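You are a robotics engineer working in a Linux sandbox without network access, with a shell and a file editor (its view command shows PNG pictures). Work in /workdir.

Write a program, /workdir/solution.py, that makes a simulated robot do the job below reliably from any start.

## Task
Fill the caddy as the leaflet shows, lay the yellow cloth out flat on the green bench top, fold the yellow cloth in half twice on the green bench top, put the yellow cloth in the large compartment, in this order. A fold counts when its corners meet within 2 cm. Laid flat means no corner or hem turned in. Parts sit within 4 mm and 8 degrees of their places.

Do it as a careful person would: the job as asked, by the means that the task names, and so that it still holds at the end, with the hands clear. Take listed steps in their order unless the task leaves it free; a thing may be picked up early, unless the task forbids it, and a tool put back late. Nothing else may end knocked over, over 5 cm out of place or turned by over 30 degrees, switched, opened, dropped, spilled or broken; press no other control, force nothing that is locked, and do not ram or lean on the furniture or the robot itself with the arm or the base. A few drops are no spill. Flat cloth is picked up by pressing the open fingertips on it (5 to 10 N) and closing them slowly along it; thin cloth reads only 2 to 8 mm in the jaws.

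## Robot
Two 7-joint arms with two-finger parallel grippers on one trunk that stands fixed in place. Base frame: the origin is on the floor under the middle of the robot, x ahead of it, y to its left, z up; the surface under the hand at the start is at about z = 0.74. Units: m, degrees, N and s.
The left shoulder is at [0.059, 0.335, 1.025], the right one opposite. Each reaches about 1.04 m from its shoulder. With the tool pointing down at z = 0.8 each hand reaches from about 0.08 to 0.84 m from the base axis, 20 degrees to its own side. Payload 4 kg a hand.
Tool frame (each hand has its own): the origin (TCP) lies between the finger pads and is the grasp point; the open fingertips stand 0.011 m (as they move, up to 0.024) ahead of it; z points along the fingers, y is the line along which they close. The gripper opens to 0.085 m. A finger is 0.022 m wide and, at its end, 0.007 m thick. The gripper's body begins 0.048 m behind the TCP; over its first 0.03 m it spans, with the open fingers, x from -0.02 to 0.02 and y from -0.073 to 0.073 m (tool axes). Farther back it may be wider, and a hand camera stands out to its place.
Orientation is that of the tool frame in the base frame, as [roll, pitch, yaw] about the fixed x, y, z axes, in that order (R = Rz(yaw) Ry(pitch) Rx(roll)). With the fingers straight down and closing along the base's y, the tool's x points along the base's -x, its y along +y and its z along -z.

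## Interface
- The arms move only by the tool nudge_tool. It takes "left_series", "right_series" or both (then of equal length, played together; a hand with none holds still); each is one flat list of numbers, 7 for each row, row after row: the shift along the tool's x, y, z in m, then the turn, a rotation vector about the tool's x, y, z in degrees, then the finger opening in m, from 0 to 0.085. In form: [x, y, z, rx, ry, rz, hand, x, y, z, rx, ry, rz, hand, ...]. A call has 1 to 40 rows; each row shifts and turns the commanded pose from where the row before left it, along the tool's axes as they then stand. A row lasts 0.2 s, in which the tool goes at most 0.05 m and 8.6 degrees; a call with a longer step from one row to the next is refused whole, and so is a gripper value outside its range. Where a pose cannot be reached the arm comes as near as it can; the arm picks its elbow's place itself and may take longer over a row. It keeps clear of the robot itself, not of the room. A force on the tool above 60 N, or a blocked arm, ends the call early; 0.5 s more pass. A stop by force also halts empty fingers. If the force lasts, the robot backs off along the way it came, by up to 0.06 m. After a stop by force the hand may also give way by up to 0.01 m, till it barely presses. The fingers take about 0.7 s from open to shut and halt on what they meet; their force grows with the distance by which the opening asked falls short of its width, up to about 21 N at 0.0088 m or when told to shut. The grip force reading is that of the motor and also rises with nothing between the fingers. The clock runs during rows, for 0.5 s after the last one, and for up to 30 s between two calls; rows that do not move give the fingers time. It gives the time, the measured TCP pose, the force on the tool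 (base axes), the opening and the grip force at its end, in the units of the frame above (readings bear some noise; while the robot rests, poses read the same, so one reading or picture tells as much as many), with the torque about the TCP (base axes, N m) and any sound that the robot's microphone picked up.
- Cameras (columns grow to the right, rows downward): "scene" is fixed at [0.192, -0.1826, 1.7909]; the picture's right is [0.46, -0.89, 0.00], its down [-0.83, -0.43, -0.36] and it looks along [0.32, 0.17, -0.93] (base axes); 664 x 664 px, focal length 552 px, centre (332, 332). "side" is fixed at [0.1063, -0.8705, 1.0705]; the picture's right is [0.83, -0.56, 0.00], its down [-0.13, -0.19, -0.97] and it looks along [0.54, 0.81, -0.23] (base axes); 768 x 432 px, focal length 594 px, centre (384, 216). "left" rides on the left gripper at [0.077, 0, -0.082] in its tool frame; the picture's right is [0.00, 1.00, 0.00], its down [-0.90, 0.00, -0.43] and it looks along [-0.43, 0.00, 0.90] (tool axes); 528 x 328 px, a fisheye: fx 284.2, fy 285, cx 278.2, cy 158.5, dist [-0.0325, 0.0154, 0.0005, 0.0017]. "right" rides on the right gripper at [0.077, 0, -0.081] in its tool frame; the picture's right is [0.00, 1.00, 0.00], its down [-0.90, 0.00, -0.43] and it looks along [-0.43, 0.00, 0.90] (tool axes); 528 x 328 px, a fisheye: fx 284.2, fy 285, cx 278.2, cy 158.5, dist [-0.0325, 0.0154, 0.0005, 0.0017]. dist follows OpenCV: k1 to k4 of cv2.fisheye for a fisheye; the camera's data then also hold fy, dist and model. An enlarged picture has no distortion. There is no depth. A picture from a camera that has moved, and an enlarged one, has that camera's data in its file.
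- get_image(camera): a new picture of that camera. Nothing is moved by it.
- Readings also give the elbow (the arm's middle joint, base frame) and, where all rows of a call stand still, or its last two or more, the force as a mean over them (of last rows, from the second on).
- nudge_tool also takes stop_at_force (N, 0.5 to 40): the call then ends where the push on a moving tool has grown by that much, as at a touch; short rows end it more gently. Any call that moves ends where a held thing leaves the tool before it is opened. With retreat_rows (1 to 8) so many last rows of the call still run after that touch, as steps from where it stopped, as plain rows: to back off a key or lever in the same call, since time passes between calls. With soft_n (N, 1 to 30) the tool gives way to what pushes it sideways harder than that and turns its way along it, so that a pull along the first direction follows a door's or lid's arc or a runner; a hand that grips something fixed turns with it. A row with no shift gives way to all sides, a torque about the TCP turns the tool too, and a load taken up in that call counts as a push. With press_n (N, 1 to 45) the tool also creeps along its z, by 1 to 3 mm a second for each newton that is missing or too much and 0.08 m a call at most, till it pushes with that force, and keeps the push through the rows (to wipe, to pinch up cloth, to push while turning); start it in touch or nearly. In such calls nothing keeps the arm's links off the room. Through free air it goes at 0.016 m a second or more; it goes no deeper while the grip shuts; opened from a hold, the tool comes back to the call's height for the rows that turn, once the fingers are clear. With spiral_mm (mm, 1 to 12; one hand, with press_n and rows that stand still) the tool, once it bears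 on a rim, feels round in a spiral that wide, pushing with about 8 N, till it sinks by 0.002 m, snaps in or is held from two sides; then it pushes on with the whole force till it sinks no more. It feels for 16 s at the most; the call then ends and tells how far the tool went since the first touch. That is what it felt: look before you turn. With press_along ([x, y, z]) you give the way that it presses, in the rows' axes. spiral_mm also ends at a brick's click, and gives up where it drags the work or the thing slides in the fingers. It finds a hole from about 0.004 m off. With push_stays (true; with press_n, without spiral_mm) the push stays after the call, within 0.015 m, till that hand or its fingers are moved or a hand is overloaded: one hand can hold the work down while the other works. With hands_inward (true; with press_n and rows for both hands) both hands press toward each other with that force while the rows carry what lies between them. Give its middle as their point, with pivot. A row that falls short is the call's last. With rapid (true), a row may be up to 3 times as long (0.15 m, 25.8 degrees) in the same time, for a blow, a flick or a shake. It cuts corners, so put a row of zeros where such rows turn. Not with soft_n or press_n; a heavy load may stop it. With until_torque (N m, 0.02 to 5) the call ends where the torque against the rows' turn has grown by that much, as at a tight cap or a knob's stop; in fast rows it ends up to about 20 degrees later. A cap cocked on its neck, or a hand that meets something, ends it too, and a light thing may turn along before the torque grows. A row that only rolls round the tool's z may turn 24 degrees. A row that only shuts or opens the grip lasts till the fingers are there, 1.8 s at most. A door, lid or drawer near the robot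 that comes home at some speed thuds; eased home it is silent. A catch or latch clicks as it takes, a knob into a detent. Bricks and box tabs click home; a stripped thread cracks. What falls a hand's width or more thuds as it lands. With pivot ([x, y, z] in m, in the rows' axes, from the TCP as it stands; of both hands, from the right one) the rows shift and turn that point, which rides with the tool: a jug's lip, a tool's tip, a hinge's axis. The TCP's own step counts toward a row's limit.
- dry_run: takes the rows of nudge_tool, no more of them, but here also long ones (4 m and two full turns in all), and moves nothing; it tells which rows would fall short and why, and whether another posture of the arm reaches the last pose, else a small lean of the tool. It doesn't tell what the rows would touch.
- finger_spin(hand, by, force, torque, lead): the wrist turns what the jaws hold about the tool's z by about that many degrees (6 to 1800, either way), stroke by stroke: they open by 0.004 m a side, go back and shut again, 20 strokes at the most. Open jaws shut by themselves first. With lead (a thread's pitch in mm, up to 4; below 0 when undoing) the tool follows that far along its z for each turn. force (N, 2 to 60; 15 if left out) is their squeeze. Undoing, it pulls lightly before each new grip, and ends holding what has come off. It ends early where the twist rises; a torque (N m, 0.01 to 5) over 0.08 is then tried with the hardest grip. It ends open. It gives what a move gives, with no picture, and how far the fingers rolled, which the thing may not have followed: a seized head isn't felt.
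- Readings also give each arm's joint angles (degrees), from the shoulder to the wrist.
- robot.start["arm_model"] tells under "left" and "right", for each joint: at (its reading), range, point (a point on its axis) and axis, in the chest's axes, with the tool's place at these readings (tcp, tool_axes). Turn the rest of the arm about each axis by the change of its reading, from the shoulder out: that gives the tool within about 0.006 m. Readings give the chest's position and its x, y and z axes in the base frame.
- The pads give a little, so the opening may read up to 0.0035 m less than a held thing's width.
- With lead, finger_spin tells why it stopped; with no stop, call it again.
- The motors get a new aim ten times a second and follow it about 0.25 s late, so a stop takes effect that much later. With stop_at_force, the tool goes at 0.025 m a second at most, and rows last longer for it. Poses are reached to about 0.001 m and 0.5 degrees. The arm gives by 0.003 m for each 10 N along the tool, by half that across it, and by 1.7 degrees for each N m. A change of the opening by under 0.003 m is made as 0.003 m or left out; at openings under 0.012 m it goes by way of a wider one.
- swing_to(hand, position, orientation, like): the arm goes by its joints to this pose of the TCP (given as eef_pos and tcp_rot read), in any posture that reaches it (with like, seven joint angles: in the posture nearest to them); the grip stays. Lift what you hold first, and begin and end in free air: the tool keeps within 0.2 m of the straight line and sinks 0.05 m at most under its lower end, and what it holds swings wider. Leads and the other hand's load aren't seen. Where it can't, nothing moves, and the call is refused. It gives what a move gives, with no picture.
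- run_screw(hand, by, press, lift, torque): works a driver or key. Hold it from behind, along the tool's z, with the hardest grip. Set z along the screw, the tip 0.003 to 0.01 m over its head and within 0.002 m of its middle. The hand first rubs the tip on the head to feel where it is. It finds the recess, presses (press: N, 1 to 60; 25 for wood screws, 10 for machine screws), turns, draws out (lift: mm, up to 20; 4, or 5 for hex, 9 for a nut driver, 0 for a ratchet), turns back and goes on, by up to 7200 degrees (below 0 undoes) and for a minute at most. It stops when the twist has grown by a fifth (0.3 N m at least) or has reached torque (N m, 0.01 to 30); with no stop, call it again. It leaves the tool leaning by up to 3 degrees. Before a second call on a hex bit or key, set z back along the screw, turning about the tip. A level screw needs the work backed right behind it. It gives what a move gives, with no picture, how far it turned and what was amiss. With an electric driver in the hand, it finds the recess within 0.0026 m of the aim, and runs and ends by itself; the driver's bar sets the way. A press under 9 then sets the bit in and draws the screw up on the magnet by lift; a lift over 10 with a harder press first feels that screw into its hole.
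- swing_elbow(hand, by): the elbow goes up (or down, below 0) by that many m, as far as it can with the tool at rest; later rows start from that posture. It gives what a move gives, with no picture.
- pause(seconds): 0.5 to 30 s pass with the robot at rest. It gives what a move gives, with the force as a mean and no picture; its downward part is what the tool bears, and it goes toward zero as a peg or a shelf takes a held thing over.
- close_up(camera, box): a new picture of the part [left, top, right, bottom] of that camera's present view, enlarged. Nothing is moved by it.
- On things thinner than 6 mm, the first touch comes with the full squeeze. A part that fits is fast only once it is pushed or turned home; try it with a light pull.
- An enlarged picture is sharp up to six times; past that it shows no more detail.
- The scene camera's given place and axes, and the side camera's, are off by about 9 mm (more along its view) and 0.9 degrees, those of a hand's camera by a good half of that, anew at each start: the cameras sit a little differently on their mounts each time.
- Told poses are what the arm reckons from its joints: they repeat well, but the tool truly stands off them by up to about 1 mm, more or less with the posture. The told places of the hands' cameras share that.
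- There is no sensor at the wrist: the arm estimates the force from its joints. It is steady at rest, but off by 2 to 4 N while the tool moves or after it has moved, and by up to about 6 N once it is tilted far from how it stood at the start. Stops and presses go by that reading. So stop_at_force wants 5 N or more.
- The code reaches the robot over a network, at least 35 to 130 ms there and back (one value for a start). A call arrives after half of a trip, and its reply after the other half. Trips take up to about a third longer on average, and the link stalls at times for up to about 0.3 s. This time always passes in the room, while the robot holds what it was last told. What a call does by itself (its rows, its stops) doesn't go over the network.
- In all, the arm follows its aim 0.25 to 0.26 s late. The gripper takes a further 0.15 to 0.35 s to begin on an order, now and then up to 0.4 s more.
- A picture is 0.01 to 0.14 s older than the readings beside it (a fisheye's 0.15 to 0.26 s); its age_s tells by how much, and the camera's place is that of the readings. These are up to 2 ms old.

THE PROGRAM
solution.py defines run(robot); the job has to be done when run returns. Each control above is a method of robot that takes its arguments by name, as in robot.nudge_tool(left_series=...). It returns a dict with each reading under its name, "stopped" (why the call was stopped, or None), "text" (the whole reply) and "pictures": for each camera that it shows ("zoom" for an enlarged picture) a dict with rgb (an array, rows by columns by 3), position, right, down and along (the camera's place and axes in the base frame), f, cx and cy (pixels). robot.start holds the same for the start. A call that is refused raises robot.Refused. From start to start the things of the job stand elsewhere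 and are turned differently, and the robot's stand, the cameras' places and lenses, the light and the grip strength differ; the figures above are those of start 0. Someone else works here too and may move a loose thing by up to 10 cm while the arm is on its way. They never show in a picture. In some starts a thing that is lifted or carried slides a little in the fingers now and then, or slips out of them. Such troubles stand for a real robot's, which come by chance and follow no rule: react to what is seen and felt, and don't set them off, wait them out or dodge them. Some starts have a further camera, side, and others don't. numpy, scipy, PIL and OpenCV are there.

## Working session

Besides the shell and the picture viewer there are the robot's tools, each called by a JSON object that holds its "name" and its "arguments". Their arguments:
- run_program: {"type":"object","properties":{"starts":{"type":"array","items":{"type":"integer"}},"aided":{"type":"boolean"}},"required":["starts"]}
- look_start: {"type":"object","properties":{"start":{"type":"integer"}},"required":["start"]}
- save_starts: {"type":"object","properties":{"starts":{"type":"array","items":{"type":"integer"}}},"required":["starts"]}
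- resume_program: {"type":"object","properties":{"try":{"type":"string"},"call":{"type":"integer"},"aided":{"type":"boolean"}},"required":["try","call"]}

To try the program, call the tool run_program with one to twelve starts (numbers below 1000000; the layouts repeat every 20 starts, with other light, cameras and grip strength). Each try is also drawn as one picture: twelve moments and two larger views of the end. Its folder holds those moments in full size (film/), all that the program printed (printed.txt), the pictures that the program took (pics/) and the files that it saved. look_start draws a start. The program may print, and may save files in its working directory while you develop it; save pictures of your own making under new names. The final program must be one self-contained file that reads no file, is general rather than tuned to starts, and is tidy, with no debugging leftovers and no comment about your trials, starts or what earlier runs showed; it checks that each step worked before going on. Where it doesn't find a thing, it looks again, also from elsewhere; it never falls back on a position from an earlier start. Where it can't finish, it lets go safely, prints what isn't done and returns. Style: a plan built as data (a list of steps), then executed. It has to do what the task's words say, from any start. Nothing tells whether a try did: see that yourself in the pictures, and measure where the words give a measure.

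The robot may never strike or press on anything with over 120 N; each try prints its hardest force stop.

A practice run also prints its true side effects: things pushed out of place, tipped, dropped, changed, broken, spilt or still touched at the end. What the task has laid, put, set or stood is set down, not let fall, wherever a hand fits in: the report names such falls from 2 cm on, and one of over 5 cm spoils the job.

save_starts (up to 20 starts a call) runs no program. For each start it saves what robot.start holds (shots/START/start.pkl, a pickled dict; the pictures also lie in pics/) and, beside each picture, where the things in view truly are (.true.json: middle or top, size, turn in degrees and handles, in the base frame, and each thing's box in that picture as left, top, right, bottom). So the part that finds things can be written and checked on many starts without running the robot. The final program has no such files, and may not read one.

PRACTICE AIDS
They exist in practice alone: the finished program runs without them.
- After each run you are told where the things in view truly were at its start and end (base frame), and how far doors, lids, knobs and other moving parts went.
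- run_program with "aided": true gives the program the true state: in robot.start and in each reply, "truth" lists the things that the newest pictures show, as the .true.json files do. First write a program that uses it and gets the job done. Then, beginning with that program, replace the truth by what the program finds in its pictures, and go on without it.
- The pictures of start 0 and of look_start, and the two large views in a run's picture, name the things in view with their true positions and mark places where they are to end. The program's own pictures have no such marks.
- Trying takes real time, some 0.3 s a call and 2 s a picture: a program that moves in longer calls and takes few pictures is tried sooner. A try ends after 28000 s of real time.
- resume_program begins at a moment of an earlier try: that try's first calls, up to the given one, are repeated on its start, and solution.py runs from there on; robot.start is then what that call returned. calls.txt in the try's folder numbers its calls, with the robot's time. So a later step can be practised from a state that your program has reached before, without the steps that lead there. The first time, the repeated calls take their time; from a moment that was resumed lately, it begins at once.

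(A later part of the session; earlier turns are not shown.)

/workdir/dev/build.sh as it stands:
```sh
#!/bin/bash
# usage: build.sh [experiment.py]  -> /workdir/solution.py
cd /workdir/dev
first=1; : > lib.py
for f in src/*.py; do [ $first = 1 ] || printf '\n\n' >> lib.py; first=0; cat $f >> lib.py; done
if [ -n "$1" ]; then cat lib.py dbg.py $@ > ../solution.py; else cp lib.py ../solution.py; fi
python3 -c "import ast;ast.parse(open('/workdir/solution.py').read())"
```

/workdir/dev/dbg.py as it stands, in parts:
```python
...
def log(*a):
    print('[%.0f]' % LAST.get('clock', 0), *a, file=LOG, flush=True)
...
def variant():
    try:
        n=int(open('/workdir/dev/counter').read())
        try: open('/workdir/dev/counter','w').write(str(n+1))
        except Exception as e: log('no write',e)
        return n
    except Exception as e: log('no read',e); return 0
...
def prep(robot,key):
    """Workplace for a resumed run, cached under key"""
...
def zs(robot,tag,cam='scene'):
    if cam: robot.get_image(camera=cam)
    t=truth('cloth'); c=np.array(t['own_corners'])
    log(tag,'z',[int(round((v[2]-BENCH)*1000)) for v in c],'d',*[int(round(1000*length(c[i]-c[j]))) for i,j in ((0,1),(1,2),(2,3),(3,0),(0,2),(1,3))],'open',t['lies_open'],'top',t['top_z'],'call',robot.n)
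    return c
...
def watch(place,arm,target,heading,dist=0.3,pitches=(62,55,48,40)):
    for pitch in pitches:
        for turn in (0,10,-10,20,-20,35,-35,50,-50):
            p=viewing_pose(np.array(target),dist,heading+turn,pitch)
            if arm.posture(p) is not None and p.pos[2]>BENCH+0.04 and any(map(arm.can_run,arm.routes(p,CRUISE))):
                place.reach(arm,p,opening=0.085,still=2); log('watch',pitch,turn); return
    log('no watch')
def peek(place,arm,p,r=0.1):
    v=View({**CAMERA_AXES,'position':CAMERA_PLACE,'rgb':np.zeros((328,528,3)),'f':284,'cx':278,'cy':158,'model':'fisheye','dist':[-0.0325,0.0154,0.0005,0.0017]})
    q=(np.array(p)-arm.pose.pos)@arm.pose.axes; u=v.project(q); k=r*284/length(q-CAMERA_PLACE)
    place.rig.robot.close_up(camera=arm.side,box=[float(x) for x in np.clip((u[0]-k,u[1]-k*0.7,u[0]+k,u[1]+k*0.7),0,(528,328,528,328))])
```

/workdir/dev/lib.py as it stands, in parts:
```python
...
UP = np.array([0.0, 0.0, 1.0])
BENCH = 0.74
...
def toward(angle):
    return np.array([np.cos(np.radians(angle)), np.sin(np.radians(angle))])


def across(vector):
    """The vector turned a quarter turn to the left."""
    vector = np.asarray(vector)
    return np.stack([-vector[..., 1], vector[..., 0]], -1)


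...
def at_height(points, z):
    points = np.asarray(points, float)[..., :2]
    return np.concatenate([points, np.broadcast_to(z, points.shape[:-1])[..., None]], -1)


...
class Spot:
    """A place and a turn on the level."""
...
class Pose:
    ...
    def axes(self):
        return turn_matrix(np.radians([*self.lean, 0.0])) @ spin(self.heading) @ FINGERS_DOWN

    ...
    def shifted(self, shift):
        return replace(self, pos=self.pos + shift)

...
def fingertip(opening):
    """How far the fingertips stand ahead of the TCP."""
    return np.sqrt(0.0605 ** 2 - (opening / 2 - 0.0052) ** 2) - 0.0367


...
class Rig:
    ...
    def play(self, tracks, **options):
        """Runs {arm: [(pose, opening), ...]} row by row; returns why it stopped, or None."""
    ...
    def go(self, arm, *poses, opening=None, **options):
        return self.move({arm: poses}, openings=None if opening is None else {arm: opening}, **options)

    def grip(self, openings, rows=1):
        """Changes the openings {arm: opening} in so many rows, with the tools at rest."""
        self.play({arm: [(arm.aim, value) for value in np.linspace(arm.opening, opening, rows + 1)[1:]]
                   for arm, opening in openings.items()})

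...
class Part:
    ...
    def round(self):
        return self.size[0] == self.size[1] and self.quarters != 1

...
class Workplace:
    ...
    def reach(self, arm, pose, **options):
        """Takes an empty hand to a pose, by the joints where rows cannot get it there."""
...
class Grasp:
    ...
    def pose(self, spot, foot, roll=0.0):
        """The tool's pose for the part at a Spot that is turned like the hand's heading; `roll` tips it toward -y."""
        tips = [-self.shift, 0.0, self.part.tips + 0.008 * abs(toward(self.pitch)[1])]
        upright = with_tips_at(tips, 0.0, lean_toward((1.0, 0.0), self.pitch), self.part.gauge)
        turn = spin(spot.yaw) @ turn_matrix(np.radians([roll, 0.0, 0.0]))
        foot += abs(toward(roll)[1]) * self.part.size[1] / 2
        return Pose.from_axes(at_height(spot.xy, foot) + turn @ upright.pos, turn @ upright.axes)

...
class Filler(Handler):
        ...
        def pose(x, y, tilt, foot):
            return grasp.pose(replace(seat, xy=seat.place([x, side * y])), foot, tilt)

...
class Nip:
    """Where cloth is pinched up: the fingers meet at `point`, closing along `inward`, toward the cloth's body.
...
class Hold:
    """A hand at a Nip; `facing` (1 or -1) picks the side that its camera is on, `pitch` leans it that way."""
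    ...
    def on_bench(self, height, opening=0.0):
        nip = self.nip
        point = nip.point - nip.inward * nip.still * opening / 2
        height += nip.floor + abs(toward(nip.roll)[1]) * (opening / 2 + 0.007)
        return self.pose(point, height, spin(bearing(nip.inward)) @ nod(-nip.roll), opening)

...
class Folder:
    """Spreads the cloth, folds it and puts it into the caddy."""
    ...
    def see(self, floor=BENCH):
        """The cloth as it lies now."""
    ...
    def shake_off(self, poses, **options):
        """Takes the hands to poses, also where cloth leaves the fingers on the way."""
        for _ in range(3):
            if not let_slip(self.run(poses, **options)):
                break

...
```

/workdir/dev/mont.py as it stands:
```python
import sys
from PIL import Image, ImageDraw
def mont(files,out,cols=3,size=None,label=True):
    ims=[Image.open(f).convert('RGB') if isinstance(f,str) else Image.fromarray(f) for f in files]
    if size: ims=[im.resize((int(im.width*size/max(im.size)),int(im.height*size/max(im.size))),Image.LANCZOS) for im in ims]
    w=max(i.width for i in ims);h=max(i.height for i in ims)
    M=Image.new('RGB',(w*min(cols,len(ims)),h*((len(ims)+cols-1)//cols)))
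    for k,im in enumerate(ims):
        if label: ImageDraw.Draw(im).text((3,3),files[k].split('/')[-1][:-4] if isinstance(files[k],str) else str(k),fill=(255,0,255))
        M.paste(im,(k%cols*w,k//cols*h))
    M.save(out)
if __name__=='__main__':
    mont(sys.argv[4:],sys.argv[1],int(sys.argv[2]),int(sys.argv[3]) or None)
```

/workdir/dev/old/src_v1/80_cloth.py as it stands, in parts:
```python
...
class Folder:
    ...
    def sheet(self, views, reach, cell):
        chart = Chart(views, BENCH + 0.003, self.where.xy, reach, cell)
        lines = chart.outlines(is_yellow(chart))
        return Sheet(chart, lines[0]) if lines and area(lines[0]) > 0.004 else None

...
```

```bash
cd /workdir; cat dev/src/10_motion.py
```

```text
"""Fill a shoe care caddy, then spread, fold and stow its cloth, with two arms."""
import itertools
from dataclasses import dataclass, field, replace
from functools import cached_property
from typing import Callable

import cv2
import numpy as np
from scipy import ndimage
from scipy.optimize import least_squares, minimize
from scipy.spatial import cKDTree
from scipy.spatial.transform import Rotation

SIDES = ("left", "right")
UP = np.array([0.0, 0.0, 1.0])
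BENCH = 0.74
WIDE_OPEN = 0.085


class Trouble(Exception):
    """A step cannot go on as planned."""


class Mishap(Exception):
    """Something went amiss that a fresh look and another go can mend."""


# ---------------------------------------------------------------- geometry

def unit(vector):
    vector = np.asarray(vector, float)
    return vector / (np.linalg.norm(vector, axis=-1, keepdims=True) + 1e-12)


def length(vector):
    return np.linalg.norm(vector, axis=-1)


def wrap(angle, period=360.0):
    return (angle + period / 2) % period - period / 2


def bearing(vector):
    return float(np.degrees(np.arctan2(vector[1], vector[0])))


def toward(angle):
    return np.array([np.cos(np.radians(angle)), np.sin(np.radians(angle))])


def across(vector):
    """The vector turned a quarter turn to the left."""
    vector = np.asarray(vector)
    return np.stack([-vector[..., 1], vector[..., 0]], -1)


def cross2(a, b):
    return a[..., 0] * b[..., 1] - a[..., 1] * b[..., 0]


def at_height(points, z):
    points = np.asarray(points, float)[..., :2]
    return np.concatenate([points, np.broadcast_to(z, points.shape[:-1])[..., None]], -1)


def spin(angle):
    c, s = toward(angle)
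    return np.array([[c, -s, 0.0], [s, c, 0.0], [0.0, 0.0, 1.0]])


def turn_matrix(rotvec):
    return cv2.Rodrigues(np.asarray(rotvec, float))[0]


def turn_vector(matrix):
    return Rotation.from_matrix(matrix).as_rotvec()


def block(xs, ys, zs):
    """The corners of a box."""
    return np.array(list(itertools.product(xs, ys, zs)))


@dataclass(frozen=True)
class Spot:
    """A place and a turn on the level."""
    xy: np.ndarray
    yaw: float = 0.0

    def place(self, points):
        points = np.asarray(points, float)
        size = points.shape[-1]
        return points @ spin(self.yaw)[:size, :size].T + at_height(self.xy, 0.0)[:size]

    def local(self, points):
        return (np.asarray(points)[..., :2] - self.xy) @ spin(self.yaw)[:2, :2]

    def gap(self, points, size):
        """How far points lie outside a rectangle of this size that stands here."""
        over = np.abs(self.local(points)) - np.asarray(size[:2]) / 2
        return length(np.maximum(over, 0.0)) + np.minimum(over.max(-1), 0.0)


FINGERS_DOWN = np.diag([-1.0, 1.0, -1.0])


@dataclass(frozen=True)
class Pose:
    """A tool pose: the hand's camera looks along `heading`; `lean` tips the tool about the base's x and y."""
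    pos: np.ndarray
    heading: float = 0.0
    lean: np.ndarray = field(default_factory=lambda: np.zeros(2))

    @property
    def axes(self):
        return turn_matrix(np.radians([*self.lean, 0.0])) @ spin(self.heading) @ FINGERS_DOWN

    @staticmethod
    def from_axes(pos, axes):
        pivot = np.cross(-UP, axes[:, 2])
        lean = unit(pivot) * np.arctan2(length(pivot), -axes[2, 2])
        upright = turn_matrix(-lean) @ axes
        return Pose(np.array(pos, float), bearing(-upright[:, 0]), np.degrees(lean[:2]))

    def shifted(self, shift):
        return replace(self, pos=self.pos + shift)

    def at(self, z):
        return replace(self, pos=at_height(self.pos, z))

    def blend(self, other, share):
        return Pose(self.pos + share * (other.pos - self.pos),
                    self.heading + share * (other.heading - self.heading),
                    self.lean + share * (other.lean - self.lean))


def lean_toward(direction, angle):
    """The lean that swings the fingertips toward a level direction."""
    return -across(unit(np.asarray(direction)[:2])) * angle


def fingertip(opening):
    """How far the fingertips stand ahead of the TCP."""
    return np.sqrt(0.0605 ** 2 - (opening / 2 - 0.0052) ** 2) - 0.0367


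# Balls (x, y, z, radius in the tool frame) that stand for the fingers, the gripper, its camera and the wrist.
HAND_BALLS = np.array([(0, 0.025, 0, 0.025), (0, -0.025, 0, 0.025), (0, 0.04, -0.05, 0.035), (0, -0.04, -0.05, 0.035),
                       (0, 0, -0.11, 0.05), (0.077, 0, -0.095, 0.035), (0, 0, -0.22, 0.09)])


def with_tips_at(point, heading, lean=np.zeros(2), opening=0.0):
    """The pose that has the point midway between the fingertips."""
    pose = Pose(np.asarray(point, float), heading, lean)
    return pose.shifted(-fingertip(opening) * pose.axes[:, 2])


# ---------------------------------------------------------------- arms

class Arm:
    """One arm's kinematics, its commanded pose and its latest readings."""

    ELBOW_CHOICES = (-30, -10, -50, 10, -70, 30)

    def __init__(self, side, start):
        self.side = side
        self.sign = 1.0 if side == "left" else -1.0
        model = start["arm_model"][side]
        chest, origin = np.array(start["chest axes"]).T, np.array(start["chest position"])
        self.reference = np.radians(model["at"])
        self.limits = np.radians(model["range"])
        self.points = np.array(model["point"]) @ chest.T + origin
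        self.pivots = unit(np.array(model["axis"]) @ chest.T)
        self.tcp = chest @ model["tcp"] + origin
        self.tool = Rotation.from_matrix(chest @ np.array(model["tool_axes"]).T).as_matrix()
        tip, self.straight_axes, joints, _ = self.forward(np.zeros(7))
        self.shoulder = at_height(joints[0], joints[1][2])
        self.links = np.diff([joints[1][2], joints[3][2], joints[5][2], tip[2]])
        self.room = lambda pose: 1.0
        self.take_readings(start)
        self.aim = self.pose
        self.opening = min(self.width, WIDE_OPEN)

    def take_readings(self, reply):
        axes = Rotation.from_euler("xyz", reply[f"{self.side}_tcp_rot"], degrees=True).as_matrix()
        self.pose = Pose.from_axes(reply[f"{self.side}_eef_pos"], axes)
        self.joints = np.radians(reply[f"{self.side}_joint angles"])
        self.width = reply[f"{self.side}_grip_width"]
        self.force = np.array(reply.get(f"{self.side}_mean force", reply[f"{self.side}_contact_force"]))

    def forward(self, joints):
        turn, shift, points, pivots = np.eye(3), np.zeros(3), [], []
        for angle, point, pivot in zip(joints - self.reference, self.points, self.pivots):
            points.append(turn @ point + shift)
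            pivots.append(turn @ pivot)
            step = turn_matrix(pivot * angle)
            shift = shift + turn @ (point - step @ point)
            turn = turn @ step
        return turn @ self.tcp + shift, turn @ self.tool, np.array(points), np.array(pivots)

    def settle(self, joints, pose):
        """The nearest joint angles that give the pose, or None."""
        goal = pose.axes
        for _ in range(12):
            tip, axes, points, pivots = self.forward(joints)
            error = np.concatenate([pose.pos - tip, 0.3 * cv2.Rodrigues(goal @ axes.T)[0].ravel()])
            if length(error) < 3e-4:
                return joints
            jacobian = np.vstack([np.cross(pivots, tip - points).T, 0.3 * pivots.T])
            step = jacobian.T @ np.linalg.solve(jacobian @ jacobian.T + 1e-5 * np.eye(6), error)
            joints = joints + step * min(1.0, 0.4 / np.abs(step).max())
        return None

    def margin(self, joints):
        """Degrees left to the nearest joint limit."""
        return float(np.degrees(np.minimum(joints - self.limits[:, 0], self.limits[:, 1] - joints).min()))

    def posture_with(self, pose, elbow):
        """Joint angles for a pose with the third joint at about `elbow` degrees, or None."""
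        upper, fore, hand = self.links
        reach = pose.pos - hand * pose.axes[:, 2] - self.shoulder
        bend = (reach @ reach - upper ** 2 - fore ** 2) / (2 * upper * fore)
        if abs(bend) > 0.995:
            return None
        q3, q4 = np.radians(elbow), np.arccos(bend)
        out, aside, along = fore * np.sin(q4) * np.cos(q3), fore * np.sin(q4) * np.sin(q3), upper + fore * bend
        if abs(reach[2]) > np.hypot(out, along):
            return None
        q2 = np.arccos(reach[2] / np.hypot(out, along)) - np.arctan2(out, along)
        ahead = out * np.cos(q2) + along * np.sin(q2)
        q1 = np.arctan2(aside, ahead) - self.sign * np.arctan2(reach[1], reach[0])
        joints = np.array([q1, q2, q3, q4, 0.0, 0.0, 0.0])
        wrist = self.straight_axes @ self.forward(joints)[1].T @ pose.axes @ self.straight_axes.T
        joints[4:] = (self.sign * np.arctan2(wrist[1, 2], wrist[0, 2]), np.arccos(np.clip(wrist[2, 2], -1, 1)),
                      self.sign * np.arctan2(wrist[2, 1], -wrist[2, 0]))
        return self.settle(joints, pose)

    def posture(self, pose, margin=8.0):
        """Comfortable joint angles for a pose that is clear of the room, or None."""
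        if self.room(pose) < 0.004:
            return None
        for elbow in self.ELBOW_CHOICES:
            joints = self.posture_with(pose, elbow)
            if joints is not None and self.margin(joints) >= margin:
                return joints
        return None

    def follow(self, joints, poses, margin=3.0):
        """The joint angles after running through the poses, or None where a joint runs out."""
        for pose in poses:
            joints = self.settle(joints, pose)
            if joints is None or self.margin(joints) < margin:
                return None
        return joints

    def wind(self, joints, start, goal, short=False):
        """The goal with its heading unwrapped for a straight move from start, and the joints there."""
        least = wrap(goal.heading - start.heading)
        for change in (least,) if short else (least, least - np.copysign(360.0, least)):
            end = replace(goal, heading=start.heading + change)
            count = 1 + int(max(length(end.pos - start.pos) / 0.08, abs(change) / 30,
                                length(end.lean - start.lean) / 20))
            poses = [start.blend(end, (k + 1) / count) for k in range(count)]
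            reached = self.follow(joints, poses, min(3.0, self.margin(joints)))
            if reached is not None and min(map(self.room, poses)) > min(0.0, self.room(start) - 0.002):
                return end, reached
        return None, None

    def run_through(self, route):
        """The joint angles after going along these straight legs from where the arm is, or None."""
        pose, joints = self.aim, self.joints
        for goal in route:
            pose, joints = self.wind(joints, pose, goal)
            if pose is None:
                return None
        return joints

    def can_run(self, route):
        return self.run_through(route) is not None

    def arrival(self, goal, height, otherwise):
        """The joint angles with which the arm would get to a goal by one of its routes."""
        return next((joints for route in self.routes(goal, height) if (joints := self.run_through(route)) is not None),
                    otherwise)

    @property
    def strained(self):
        """Whether the elbow or the wrist has wandered far from its comfortable posture."""
        return abs(np.degrees(self.joints[2]) - self.ELBOW_CHOICES[0]) > 38 or abs(np.degrees(self.joints[4])) > 100

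    def spare_reach(self, wrists):
        """How far places of the wrist lie within its reach."""
        distance = length(wrists - self.shoulder)
        return np.minimum(self.links[:2].sum() - distance, distance - 0.29)

    def around(self, azimuth, radius, z):
        return at_height(self.shoulder[:2] + radius * toward(azimuth), z)

    def raised(self, pose, height):
        """The pose at this height or more, drawn toward the middle of the arm's range as far as its reach needs."""
        pose = pose.at(max(pose.pos[2], height))
        middle = Pose(self.around(bearing(pose.pos - self.shoulder), 0.5, pose.pos[2]), pose.heading)
        options = (pose.blend(middle, share) for share in (0.0, 0.1, 0.2, 0.4, 0.7))
        return next((option for option in options if self.posture(option) is not None), middle)

    def routes(self, goal, height):
        """Ways to a goal that cross over at this height or more, the plainest first."""
        start = self.aim
        up, over = self.raised(start, height), self.raised(goal, height)
        yield [up, over, goal]
        azimuth = np.mean([bearing(pose.pos - self.shoulder) for pose in (start, goal)])
        middle = self.around(azimuth, 0.5, max(height, min(up.pos[2], over.pos[2])))
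        for heading in (start.heading, goal.heading, self.sign * 140):
            yield [up, Pose(middle, heading), over, goal]
        for share in (0.5, 0.0):
            yield [replace(up, lean=up.lean * share), Pose(middle, self.sign * 140), over, goal]


def eased(count):
    """Shares of a move after each of its rows, starting and ending gently."""
    ramp = np.arange(1, count + 1)
    speed = np.minimum(np.minimum(ramp, ramp[::-1]) / 2.5, 1.0)
    return np.cumsum(speed) / speed.sum()


def rows_needed(start, goal, speed):
    steps = max(length(goal.pos - start.pos) / (0.2 * speed),
                (abs(goal.heading - start.heading) + length(goal.lean - start.lean)) / 8.0)
    return next(n for n in itertools.count(max(1, int(steps))) if np.diff(eased(n), prepend=0).max() * steps <= 1)


def let_slip(stopped):
    """Whether a move was stopped because something left the fingers."""
    return bool(stopped) and "left the tool" in stopped


class Rig:
    """The robot's controls, in base-frame poses."""

    def __init__(self, robot):
        self.robot = robot
        self.arms = {side: Arm(side, robot.start) for side in SIDES}
        self.left, self.right = self.arms["left"], self.arms["right"]

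    def other(self, arm):
        return self.right if arm is self.left else self.left

    def call(self, control, **arguments):
        try:
            reply = getattr(self.robot, control)(**arguments)
        except self.robot.Refused as refusal:
            for arm in self.arms.values():
                arm.aim = arm.pose
            raise Mishap(f"a move was refused ({refusal})") from refusal
        for arm in self.arms.values():
            arm.take_readings(reply)
        return reply

    def rest(self, seconds=0.5):
        self.call("pause", seconds=seconds)

    def play(self, tracks, **options):
        """Runs {arm: [(pose, opening), ...]} row by row; returns why it stopped, or None."""
        total = len(next(iter(tracks.values())))
        size = int(np.ceil(total / np.ceil(total / 40)))
        for first in range(0, total, size):
            series = {}
            for arm, track in tracks.items():
                rows = []
                for pose, opening in track[first:first + size]:
                    axes = arm.aim.axes
                    rows += [*(axes.T @ (pose.pos - arm.aim.pos)), *np.degrees(turn_vector(axes.T @ pose.axes)),
                             min(max(opening, 0.0), WIDE_OPEN)]
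                    arm.aim, arm.opening = pose, opening
                series[f"{arm.side}_series"] = [round(float(value), 6) for value in rows]
            stopped = self.call("nudge_tool", **series, **options)["stopped"]
            for arm in tracks:
                off = np.degrees(length(turn_vector(arm.aim.axes.T @ arm.pose.axes)))
                if stopped or "press_n" in options or length(arm.aim.pos - arm.pose.pos) > 0.008 or off > 3:
                    arm.aim = arm.pose
            if stopped:
                return stopped
        return None

    def move(self, routes, speed=0.2, openings=None, still=0, short=False, **options):
        """Moves {arm: [poses]} along straight legs, the arms in step; returns why it stopped, or None.

        Unless `short`, a hand turns the long way round where its wrist needs that.
        """
        openings = {arm: (openings or {}).get(arm, arm.opening) for arm in routes}
        tracks = {arm: [] for arm in routes}
        last = {arm: (arm.aim, arm.joints) for arm in routes}
        for goals in zip(*routes.values()):
            legs = {}
            for arm, goal in zip(routes, goals):
                start, joints = last[arm]
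                last[arm] = arm.wind(joints, start, goal, short)
                if last[arm][0] is None:
                    log('  unreachable?',arm.side,goal.pos,round(goal.heading),goal.lean.round())
                    last[arm] = replace(goal, heading=start.heading + wrap(goal.heading - start.heading)), joints
                legs[arm] = (start, last[arm][0])
            count = max(rows_needed(start, goal, speed) for start, goal in legs.values())
            for arm, (start, goal) in legs.items():
                tracks[arm] += [(start.blend(goal, share), openings[arm]) for share in eased(count)]
        for track in tracks.values():
            track += track[-1:] * still
        return self.play(tracks, **options)

    def go(self, arm, *poses, opening=None, **options):
        return self.move({arm: poses}, openings=None if opening is None else {arm: opening}, **options)

    def grip(self, openings, rows=1):
        """Changes the openings {arm: opening} in so many rows, with the tools at rest."""
        self.play({arm: [(arm.aim, value) for value in np.linspace(arm.opening, opening, rows + 1)[1:]]
                   for arm, opening in openings.items()})

    def feel(self, arm, goal, expected):
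        """Moves toward a goal till the tool touches; a touch above the height expected is felt for once more."""
        for _ in range(2):
            touched = self.go(arm, goal, speed=0.03, stop_at_force=7)
            if not touched or arm.pose.pos[2] < expected + 0.002:
                break
        return bool(touched)

    def bear_down(self, arm, poses, newtons):
        """Runs through poses, one a row, while pressing straight down."""
        down = [float(value) for value in -arm.aim.axes[2]]
        self.play({arm: [(pose, arm.opening) for pose in poses]}, press_n=newtons, press_along=down)

    def swing(self, arm, pose, joints):
        """Goes by the joints to a pose, in the posture given."""
        angles = Rotation.from_matrix(pose.axes).as_euler("xyz", degrees=True)
        reply = self.call("swing_to", hand=arm.side, position=[float(v) for v in pose.pos],
                          orientation=[float(v) for v in angles], like=[float(v) for v in np.degrees(joints)])
        arm.aim = arm.pose if reply["stopped"] or length(arm.pose.pos - pose.pos) > 0.008 else pose
        return reply["stopped"]

    def travel(self, arm, goal, height, **options):
        """Rises to a height, crosses over and comes down to the goal."""
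        route = next(filter(arm.can_run, arm.routes(goal, height)), None)
        if route is None:
            raise Mishap(f"the {arm.side} arm finds no way to {np.round(goal.pos, 3)}")
        return self.go(arm, *route, **options)

    def trim(self, arm, goal):
        """Takes out what the measured pose is off from the goal."""
        for _ in range(3):
            shift, turn = goal.pos - arm.pose.pos, goal.axes @ arm.pose.axes.T
            if length(shift) < 4e-4 and length(turn_vector(turn)) < np.radians(0.15):
                break
            aim = Pose.from_axes(arm.aim.pos + 0.8 * shift, turn_matrix(0.8 * turn_vector(turn)) @ arm.aim.axes)
            self.play({arm: [(aim, arm.opening)] * 2})
```

```bash
cd /workdir; cat dev/e33.py dev/dbg.py; cat dev/src/50_workplace.py
```

```text
def pinch(F,hold,script):
    """script: (from,to,rows,press or None,height)"""
    rig,arm=F.rig,hold.arm; out=[]
    rig.go(arm,hold.on_bench(0.006,script[0][0]),speed=0.15)
    for k,(a,b,rows,press,h) in enumerate(script):
        ops=list(np.linspace(a,b,rows+1)) if a!=b else [a]
        lead=3 if k==0 else 2
        asked=[a]*(lead-1)+ops+[b]*2; reached=[a]*(lead+1)+ops
        if press:
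            z=arm.aim.pos[2]+fingertip(a)*arm.aim.axes[2,2]-BENCH
            rig.play({arm:[(hold.on_bench(z,now),nx) for now,nx in zip(reached,asked)]},press_n=press)
        else:
            rig.play({arm:[(hold.on_bench(h,now),nx) for now,nx in zip(reached,asked)]})
        out.append((round(arm.width*1000,1),round((arm.pose.pos[2]+fingertip(arm.width)*arm.pose.axes[2,2]-BENCH)*1000,1),round(arm.force[2])))
    return out
def strip(robot):
    """true frame of the doubled strip: ends' open corners"""
    robot.get_image(camera='scene'); c=np.array(truth('cloth')['own_corners'])[:,:2]
    order=np.argsort(c[:,1]); return c[order[:2]].mean(0),c[order[2:]].mean(0)
SCRIPTS={'base':[(0.042,0,7,11,0)],
 'relax':[(0.042,0.02,4,11,0),(0.02,0.0,4,None,0.005)],
 'wide':[(0.084,0.05,5,10,0),(0.05,0.0,8,None,0.006)],
 'double':[(0.042,0,7,11,0),(0,0.04,3,None,0.008),(0.04,0,7,6,0)],
 'inch':[(0.042,0.034,2,11,0),(0.034,0.034,1,None,0.005),(0.034,0.024,2,7,0),(0.024,0.024,1,None,0.005),(0.024,0,4,5,0)],
 }
def trial(robot,F,name,point,inward,lift=0.03):
    rig=F.rig; arm=rig.left; script=SCRIPTS[name]
    hold=Hold(arm,Nip(point,inward,span=script[0][0],still=0.0),1,0)
    F.place.reach(arm,hold.on_bench(0.05,script[0][0]),opening=script[0][0],speed=0.24)
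    out=pinch(F,hold,script); robot.get_image(camera='left')
    rig.play({arm:[(arm.aim.shifted(0.001*min(r,6)*UP),0.0) for r in range(1,9)]}); w=arm.width
    rig.go(arm,hold.on_bench(lift),speed=0.1,still=2); robot.get_image(camera='left')
    log('TRIAL',name,out,'->',round(w*1000,1),round(arm.width*1000,1))
    return hold
@exp
def run(robot):
    place=prep(robot,'46'); rig=place.rig; F=Folder(place); k=variant(); arm=rig.left
    place.park(rig.right)
    name=PLANS[k]
    for end,d in ((1,0.0733),(0,0.0733),(None,0)):
        a,b=strip(robot); u=unit(b-a) if end!=0 else u; sp=-across(u)
        p=(b-d*u if end==1 else a+d*u if end==0 else (a+b)/2)+0.073*sp
        hold=trial(robot,F,name,p,u)
        F.shake_off({arm:hold.on_bench(0.006)},speed=0.1); rig.grip({arm:0.03},3)
        F.stroke([hold],np.linspace(0.03,0.084,6)); F.shake_off({arm:hold.on_bench(0.06,0.084)})
PLANS=['base','relax','wide','double','inch']


# ---- development helpers
import pickle, time
np.set_printoptions(precision=4, suppress=True, linewidth=220)
SHOTS = []
LOG = open('log.txt', 'w')
def log(*a):
    print('[%.0f]' % LAST.get('clock', 0), *a, file=LOG, flush=True)
LAST = {}
CAP = 1500
class Spy:
    def __init__(s, robot):
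        s.robot = robot; s.start = robot.start; s.Refused = robot.Refused; s.n = 0; s.verbose = False
        LAST.update(robot.start)
    def __getattr__(s, name):
        def f(**kw):
            r = getattr(s.robot, name)(**kw); s.n += 1
            LAST.update(r)
            if LAST['clock']>CAP: raise RuntimeError('time cap')
            if name in ('get_image', 'close_up'):
                SHOTS.append(dict(n=s.n, cam=kw['camera'], pic=list(r['pictures'].values())[0], truth=r.get('truth'),
                                  read={k: v for k, v in LAST.items() if k not in ('pictures', 'text', 'truth', 'arm_model')}))
            if r.get('stopped') or any('sound' in k or 'heard' in k for k in r):
                if s.verbose or 'changed by as much' not in str(r.get('stopped')):
                    log('  !', s.n, name, str(r.get('stopped'))[:150], {k: v for k, v in r.items() if 'sound' in k or 'heard' in k})
            return r
        return f
def truth(name):
    for t in LAST.get('truth') or []:
        if name in t['name']: return t
def show(arm, tag=''):
    log(tag, arm.side, 'pos', arm.pose.pos, 'h %.1f' % arm.pose.heading, 'err', ((arm.pose.pos - arm.aim.pos) * 1000).round(1), 'F', arm.force, 'w', arm.width, 'q', np.degrees(arm.joints).round())
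def save_shots():
    pickle.dump(SHOTS, open('shots.pkl', 'wb'))
NAMES={'divider':'divider','cream brush':'cream shoe brush','black brush':'black shoe brush','dauber':'round dauber','red tin':'red wax tin'}
def tr(p): return truth(NAMES[p.name])
def off(p,s):
    t=tr(p)
    return t and ((s.local(t['centre'])*1000).round(1).tolist(),0 if p.round else round(float(wrap(s.yaw-t['yaw'],180)),1))
def offc(s):
    t=truth('wooden caddy')
    return t and ((s.local(t['centre'])*1000).round(1).tolist(),round(float(wrap(s.yaw-t['yaw'])),2))
def inhand(g):
    t=tr(g.part)
    return t and (((np.array(t['centre'])-g.arm.pose.pos)@g.arm.pose.axes-g.solid(np.array([0,0,g.part.size[2]/2])))*1000).round(1).tolist()+[t.get('tilt')]
def cloth(robot,tag,cam='scene'):
    if cam: robot.get_image(camera=cam)
    t=truth('cloth')
    if t is None: log(tag,'not seen'); return None
    c=np.array(t['own_corners']); d=[int(round(1000*length(c[i]-c[j]))) for i,j in ((0,1),(1,2),(2,3),(3,0),(0,2),(1,3))]
    log(tag,t['own_corners'],'open',t['lies_open'],'top',t['top_z'],'d',d)
    return c
def overhead(rig,arm,c,d=0.36,box=MIDDLE_BOX):
    for h in (20,60,100,0,140):
      for pitch in (0,10,20):
        p=viewing_pose(at_height(c,0.74),d,arm.sign*h,pitch)
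        if arm.posture(p) is not None:
            rig.travel(arm,p,0.86,still=3,opening=0.085); rig.robot.close_up(camera=arm.side,box=list(box)); return
def variant():
    try:
        n=int(open('/workdir/dev/counter').read())
        try: open('/workdir/dev/counter','w').write(str(n+1))
        except Exception as e: log('no write',e)
        return n
    except Exception as e: log('no read',e); return 0
MOVES=[]; SHEETS=[]; CHANGES=[]
def note(f,s):
    t=truth('cloth'); c=np.array(t['own_corners']) if t else np.zeros((4,3))
    log('SEE',len(SHEETS),'cover %.2f size %s lacks %s'%(s.cover,(s.size*1000).round(),[int(1000*l.depth) for l in s.lacks((CLOTH_SIDE,CLOTH_SIDE))[:4]]),'UNSEEN'*(len(s.unseen)>0),'| open',t and t['lies_open'],'top',t and t['top_z'],'d',*[int(round(1000*length(c[i]-c[j]))) for i,j in ((0,1),(1,2),(2,3),(3,0),(0,2),(1,3))])
    SHEETS.append(dict(n=len(SHOTS),call=f.rig.robot.n,line=s.line,corner=s.chart.corner,cell=s.chart.cell,tint=np.float16(s.chart.tint),seen=s.chart.seen,truth=t,corners=[(k.tip,k.inward,k.trust) for k in s.corners]))
def save_shots():
    pickle.dump(SHOTS, open('shots.pkl', 'wb')); pickle.dump((SHEETS,MOVES),open('sheets.pkl','wb')); pickle.dump(CHANGES,open('changes.pkl','wb'))
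def prep(robot,key):
    """Workplace for a resumed run, cached under key"""
    import os
    f='/workdir/dev/cache/place_%s.pkl'%key; place=Workplace(robot)
    if os.path.exists(f):
        eyes,state=pickle.load(open(f,'rb'))
        for arm,eye in place.eyes.items(): eye.mount,eye.green=eyes[arm.side]
        def patch(d):
            p=Patch.__new__(Patch); p.chart=Chart.__new__(Chart); p.chart.__dict__.update(d[0]); p.gaps=d[1]; return p
        b=place.bench=Bench.__new__(Bench); b.size,b.reach=state['size'],state['reach']; b.top=Spot(*state['top']); b.caddy=Spot(*state['caddy'])
        b.leaflet,b.cloth=patch(state['leaflet']),patch(state['cloth']); b.spots={}; b.seated=list(PARTS)
        for arm in place.arms: arm.room=b.hand_room
    else:
        place.get_ready(); b=place.bench; b.spots={}
        pickle.dump(({a.side:(e.mount,e.green) for a,e in place.eyes.items()},dict(size=b.size,reach=b.reach,top=(b.top.xy,b.top.yaw),caddy=(b.caddy.xy,b.caddy.yaw),leaflet=(b.leaflet.chart.__dict__,b.leaflet.gaps),cloth=(b.cloth.chart.__dict__,b.cloth.gaps))),open(f,'wb'))
    return place
def zs(robot,tag,cam='scene'):
    if cam: robot.get_image(camera=cam)
    t=truth('cloth'); c=np.array(t['own_corners'])
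    log(tag,'z',[int(round((v[2]-BENCH)*1000)) for v in c],'d',*[int(round(1000*length(c[i]-c[j]))) for i,j in ((0,1),(1,2),(2,3),(3,0),(0,2),(1,3))],'open',t['lies_open'],'top',t['top_z'],'call',robot.n)
    return c
def exp(f):
    def run(robot):
        robot=Spy(robot)
        try: f(robot)
        except Exception:
            import traceback; log(traceback.format_exc())
        finally: save_shots()
    return run
def watch(place,arm,target,heading,dist=0.3,pitches=(62,55,48,40)):
    for pitch in pitches:
        for turn in (0,10,-10,20,-20,35,-35,50,-50):
            p=viewing_pose(np.array(target),dist,heading+turn,pitch)
            if arm.posture(p) is not None and p.pos[2]>BENCH+0.04 and any(map(arm.can_run,arm.routes(p,CRUISE))):
                place.reach(arm,p,opening=0.085,still=2); log('watch',pitch,turn); return
    log('no watch')
def peek(place,arm,p,r=0.1):
    v=View({**CAMERA_AXES,'position':CAMERA_PLACE,'rgb':np.zeros((328,528,3)),'f':284,'cx':278,'cy':158,'model':'fisheye','dist':[-0.0325,0.0154,0.0005,0.0017]})
    q=(np.array(p)-arm.pose.pos)@arm.pose.axes; u=v.project(q); k=r*284/length(q-CAMERA_PLACE)
    place.rig.robot.close_up(camera=arm.side,box=[float(x) for x in np.clip((u[0]-k,u[1]-k*0.7,u[0]+k,u[1]+k*0.7),0,(528,328,528,328))])
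# ---------------------------------------------------------------- the arms at the bench

CRUISE = BENCH + 0.13


class Workplace:
    """The arms, their cameras and what these have shown of the bench."""

    def __init__(self, robot):
        self.rig = Rig(robot)
        self.arms = list(self.rig.arms.values())
        self.eyes = {arm: Eye(self.rig, arm) for arm in self.arms}
        self.bench = None

    @staticmethod
    def stations(arm, shift=(0.0, 0.0)):
        """Poses from which an arm sees its half of the bench, the inner one first."""
        targets = [at_height(np.add((0.5, arm.sign * y), shift), BENCH) for y in (0.16, 0.5)]
        return [viewing_pose(target, 0.47, arm.sign * 90, -16) for target in targets]

    def reach(self, arm, pose, **options):
        """Takes an empty hand to a pose, by the joints where rows cannot get it there."""
        for _ in range(2):
            if any(map(arm.can_run, arm.routes(pose, CRUISE))):
                stopped = self.rig.travel(arm, pose, CRUISE, **options)
            elif (joints := arm.posture(pose, 3)) is None:
                raise Mishap(f"the {arm.side} arm does not reach {np.round(pose.pos, 3)}")
            else:
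                self.rig.go(arm, arm.raised(arm.aim, CRUISE), **options)
                stopped = self.rig.swing(arm, pose, joints)
            if not stopped and length(arm.pose.pos - pose.pos) < 0.01:
                return
            if stopped and not let_slip(stopped):
                break
        raise Mishap(f"the {arm.side} hand did not get to {np.round(pose.pos, 3)}")

    def park(self, arm):
        """Takes a hand out of the way and eases its arm's posture."""
        home = Pose(arm.around(arm.sign * 47, 0.40, 1.02), arm.sign * 110)
        if length(arm.aim.pos - home.pos) > 0.02:
            self.reach(arm, home, speed=0.24)
        if arm.strained:
            log('  relax',arm.side,np.degrees(arm.joints).round())
            self.rig.swing(arm, home, arm.posture(home))

    def withdraw(self, arm):
        """Opens the fingers a little and draws them back from what they held."""
        self.rig.grip({arm: arm.width + 0.007}, 2)
        self.rig.go(arm, arm.aim.shifted(-0.045 * arm.aim.axes[:, 2]), speed=0.12)

    def put_down(self):
        """Lowers whatever a hand still holds till it rests, and lets go of it."""
        for arm in self.arms:
            if arm.opening < 0.001 < arm.width:
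                low = arm.aim.at(min(arm.aim.pos[2], BENCH + 0.03))
                log('put down',arm.side,arm.width)
                self.rig.feel(arm, low, low.pos[2])
                self.withdraw(arm)

    def retire(self):
        """Lets go and parks both arms; one that the other holds up goes after it."""
        self.put_down()
        for arm in self.arms + self.arms:
            try:
                self.park(arm)
            except Mishap as mishap:
                print(f"parking: {mishap}")
                log('MISHAP parking',mishap)

    def get_ready(self):
        """Brings the arms into a known posture, calibrates their cameras and finds everything on the bench."""
        views = []
        for arm in self.arms:
            outer = self.stations(arm)[1]
            self.rig.swing(arm, outer, arm.posture(outer))
        for arm, eye in self.eyes.items():
            shots, fingers = [], []
            for pose in self.stations(arm):
                self.reach(arm, pose, opening=WIDE_OPEN, still=3)
                shots.append((eye.picture(), arm.pose, arm.width))
                fingers += eye.finger_pictures()
            eye.calibrate(fingers, [shot[0] for shot in shots])
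            views += [eye.view(*shot) for shot in shots]
        self.bench = Bench(views)
        for arm in self.arms:
            arm.room = self.bench.hand_room

    def survey(self, shift=(0.0, 0.0), but=None):
        """Looks over the whole bench again; returns the views."""
        views = []
        for arm, eye in self.eyes.items():
            self.park(self.rig.other(arm))
            for pose in self.stations(arm, shift):
                self.reach(arm, pose, opening=WIDE_OPEN, still=3, speed=0.24)
                views.append(eye.look(None))
        self.bench.update(views, but)
        return views

    def sight_caddy(self):
        """Measures anew where the caddy stands; returns a view of it."""
        caddy = self.bench.caddy
        arm = self.rig.left if caddy.xy[1] > 0.0 else self.rig.right
        heading = arm.sign * 100 + wrap(caddy.yaw - arm.sign * 100, 180)
        for _ in range(2):
            view = self.look_at(arm, at_height(self.bench.caddy.xy, CADDY_TOP), 0.4, heading, None)
            found = fit_caddy([view], self.bench.caddy)
            log('caddy',found and offc(found))
            if found is not None:
                self.bench.caddy = found
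                break
            self.survey()
        return view

    def viewpoint(self, arm, target, distance, heading):
        """A pose from which an arm sees a target from above, with about this heading, or None."""
        options = itertools.product((0, 30, -30, 60, -60, 90, -90, 135, -135, 180), (0, -15, 12, 24, 36))
        for turn, pitch in sorted(options, key=lambda option: abs(option[0]) / 6 + abs(option[1] + 5)):
            pose = viewing_pose(target, distance, heading + turn, pitch)
            if arm.posture(pose, 10) is not None:
                return pose
        return None

    def look_at(self, arm, target, distance, heading, box=MIDDLE_BOX):
        pose = self.viewpoint(arm, target, distance, heading)
        if pose is None:
            raise Trouble(f"the {arm.side} hand cannot get a view of {np.round(target, 2)}")
        self.park(self.rig.other(arm))
        if arm.strained:
            self.park(arm)
        self.reach(arm, pose, opening=WIDE_OPEN, still=3, speed=0.24)
        return self.eyes[arm].look(box)
```

```bash
cd /workdir; cat runs/121*/log.txt; cat dev/lastn.sh; ls runs | tail -5
cat > dev/e34.py <<'E'
def pinch(F,hold,script):
    """script: (from,to,rows,press or None,height)"""
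    rig,arm=F.rig,hold.arm; out=[]
    rig.go(arm,hold.on_bench(0.006,script[0][0]),speed=0.15)
    for k,(a,b,rows,press,h) in enumerate(script):
        ops=list(np.linspace(a,b,rows+1)) if a!=b else [a]
        lead=3 if k==0 else 2
        asked=[a]*(lead-1)+ops+[b]*2; reached=[a]*(lead+1)+ops
        if press:
            z=arm.aim.pos[2]+fingertip(a)*arm.aim.axes[2,2]-BENCH
            rig.play({arm:[(hold.on_bench(z,now),nx) for now,nx in zip(reached,asked)]},press_n=press)
        else:
            rig.play({arm:[(hold.on_bench(h,now),nx) for now,nx in zip(reached,asked)]})
        out.append((round(arm.width*1000,1),round(float(arm.pose.pos[2]+fingertip(arm.width)*arm.pose.axes[2,2]-BENCH)*1000,1),round(arm.force[2])))
    return out
def ease(F,hold,lift):
    rig,arm=F.rig,hold.arm
    rig.play({arm:[(arm.aim.shifted(0.001*min(r,6)*UP),0.0) for r in range(1,9)]}); w=arm.width
    rig.go(arm,hold.on_bench(lift),speed=0.1,still=2)
    return round(w*1000,1),round(arm.width*1000,1)
@exp
def run(robot):
    place=prep(robot,'46'); rig=place.rig; F=Folder(place); k=variant(); arm=rig.left
    F.where=Spot(np.array([0.44,0.017]),90.0); sheet=F.see(); spot=sheet.spot; log(sheet.size,spot)
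    u=toward(spot.yaw); u=u*np.sign(u[1]); sp=-across(u)
    inset,lift,press2=PLANS[k]
    mid=spot.xy; p=mid+(sheet.size[1]/2-inset)*sp
    watch(place,rig.right,at_height(mid,BENCH),45,0.3)
    hold=Hold(arm,Nip(p,u,span=0.042,still=0.0),1,0)
    place.reach(arm,hold.on_bench(0.05,0.042),opening=0.042,speed=0.24)
    out=pinch(F,hold,[(0.042,0,7,9,0)]); robot.get_image(camera='left'); peek(place,rig.right,at_height(mid,BENCH),0.16)
    log('spine',out,ease(F,hold,lift)); robot.get_image(camera='left'); peek(place,rig.right,at_height(mid,BENCH),0.16)
    F.shake_off({arm:hold.on_bench(0.006)},speed=0.1); rig.grip({arm:0.03},3); F.shake_off({arm:hold.on_bench(0.05,0.03)})
    robot.get_image(camera='left'); peek(place,rig.right,at_height(mid,BENCH),0.16); zs(robot,'pre',None)
    hold=Hold(arm,Nip(mid,u,span=0.042,still=0.0),1,0)
    rig.go(arm,hold.on_bench(0.05,0.042),opening=0.042)
    out=pinch(F,hold,[(0.042,0,7,press2,0)])
    log('mid',out,ease(F,hold,0.04)); robot.get_image(camera='left'); peek(place,rig.right,at_height(mid,BENCH),0.16)
PLANS=[(0.012,0.04,6),(0.025,0.04,6)]
E
echo 0 > dev/counter; cd dev; ./build.sh e34.py
```

```text
[509] TRIAL base [(4.7, np.float64(2.4), 12)] -> 4.7 4.7
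[530] TRIAL base [(2.3, np.float64(2.3), 12)] -> 2.3 2.3
[539]   ! 26 nudge_tool stopped in row 2 (left hand): the held thing left the tool; the commanded pose is now the measured one {}
[556] TRIAL base [(4.3, np.float64(2.2), 12)] -> 2.3 2.3
#!/bin/bash
# lastn.sh N pattern cols size: logs of the newest N runs and a montage of their own pictures matching pattern
cd /workdir/dev; python3 - "$@" <<'PY'
import sys,glob,pickle,os,re
from mont import mont
n=int(sys.argv[1]); pat=sys.argv[2] if len(sys.argv)>2 else ''; ims=[]
if os.path.exists('/workdir/my/a.png'): os.remove('/workdir/my/a.png')
for d in sorted(glob.glob('/workdir/runs/*'))[-n:]:
    print('==',d[14:]); print(''.join(l[:230].rstrip()+'\n' for l in open(d+'/log.txt') if not re.search(os.environ.get('SKIP','^$'),l)),end='')
    if pat and os.path.exists(d+'/shots.pkl'): ims+=[s['pic']['rgb'] for s in pickle.load(open(d+'/shots.pkl','rb')) if re.search(pat,s['cam'])]
if ims: mont(ims[-int(os.environ.get('NMAX',24)):],'/workdir/my/a.png',int(sys.argv[3]),int(sys.argv[4]))
PY
120_start120
120_start121
120_start122
120_start123
121_start46
```

{"name": "resume_program", "arguments": {"try": "117_start46", "call": 231, "aided": true}}

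```text
start 46: the program ran to its end; ended at 540 s after 25 calls; force stops 0; side effects: polish cloth is still touched; picture: runs/122_start46/film.png
truly, at the start (base frame, m): wooden caddy middle [0.641, -0.393, 0.755], turned -4.0 degrees; divider middle [0.452, 0.17, 0.758], turned -109.0 degrees; cream shoe brush middle [0.583, 0.347, 0.759], turned -99.0 degrees; black shoe brush middle [0.701, -0.064, 0.759], turned -90.0 degrees; round dauber middle [0.623, 0.014, 0.758], turned 81.0 degrees; red wax tin middle [0.419, 0.379, 0.752], turned 139.0 degrees; yellow cloth middle [0.674, 0.166, 0.763], its own corners [[0.662, 0.178, 0.741], [0.679, 0.072, 0.742], [0.612, 0.201, 0.741], [0.651, 0.269, 0.742]], 19% lying open; green bench top top [0.68, -0.1, 0.74], turned -90.0 degrees; large compartment top [0.646, -0.334, 0.746], turned -4.0 degrees
truly, at the end (base frame, m): wooden caddy middle [0.642, -0.396, 0.755], turned -4.0 degrees; divider middle [0.639, -0.448, 0.764], turned 176.0 degrees; cream shoe brush middle [0.607, -0.482, 0.765], turned 176.0 degrees; black shoe brush middle [0.603, -0.535, 0.765], turned 176.0 degrees; round dauber middle [0.703, -0.489, 0.764], turned 50.0 degrees; red wax tin middle [0.7, -0.542, 0.758], turned 33.0 degrees; yellow cloth middle [0.442, 0.017, 0.751], its own corners [[0.371, 0.14, 0.746], [0.371, 0.139, 0.745], [0.377, -0.106, 0.741], [0.38, -0.107, 0.751]], 43% lying open; green bench top top [0.68, -0.1, 0.74], turned -90.0 degrees; large compartment top [0.646, -0.337, 0.746], turned -4.0 degrees
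```

```bash
cd /workdir/dev; ./lastn.sh 1 . 4 480
```

```text
== 122_start46
[496] SEE 0 cover 0.52 size [301. 150.] lacks [144, 144, 144, 42]  | open 0.5 top 0.751 d 3 292 10 295 294 293
[496] [0.3005 0.1501] Spot(xy=array([0.4395, 0.017 ]), yaw=90.22080840170383)
[506] watch 62 35
[522] spine [(5.1, 2.3, 10)] (5.1, 5.1)
[526] pre z [6, 5, 1, 10] d 2 292 10 295 294 293 open 0.5 top 0.754 call 18
[540] mid [(4.7, 2.7, 7)] (4.7, 4.7)
```

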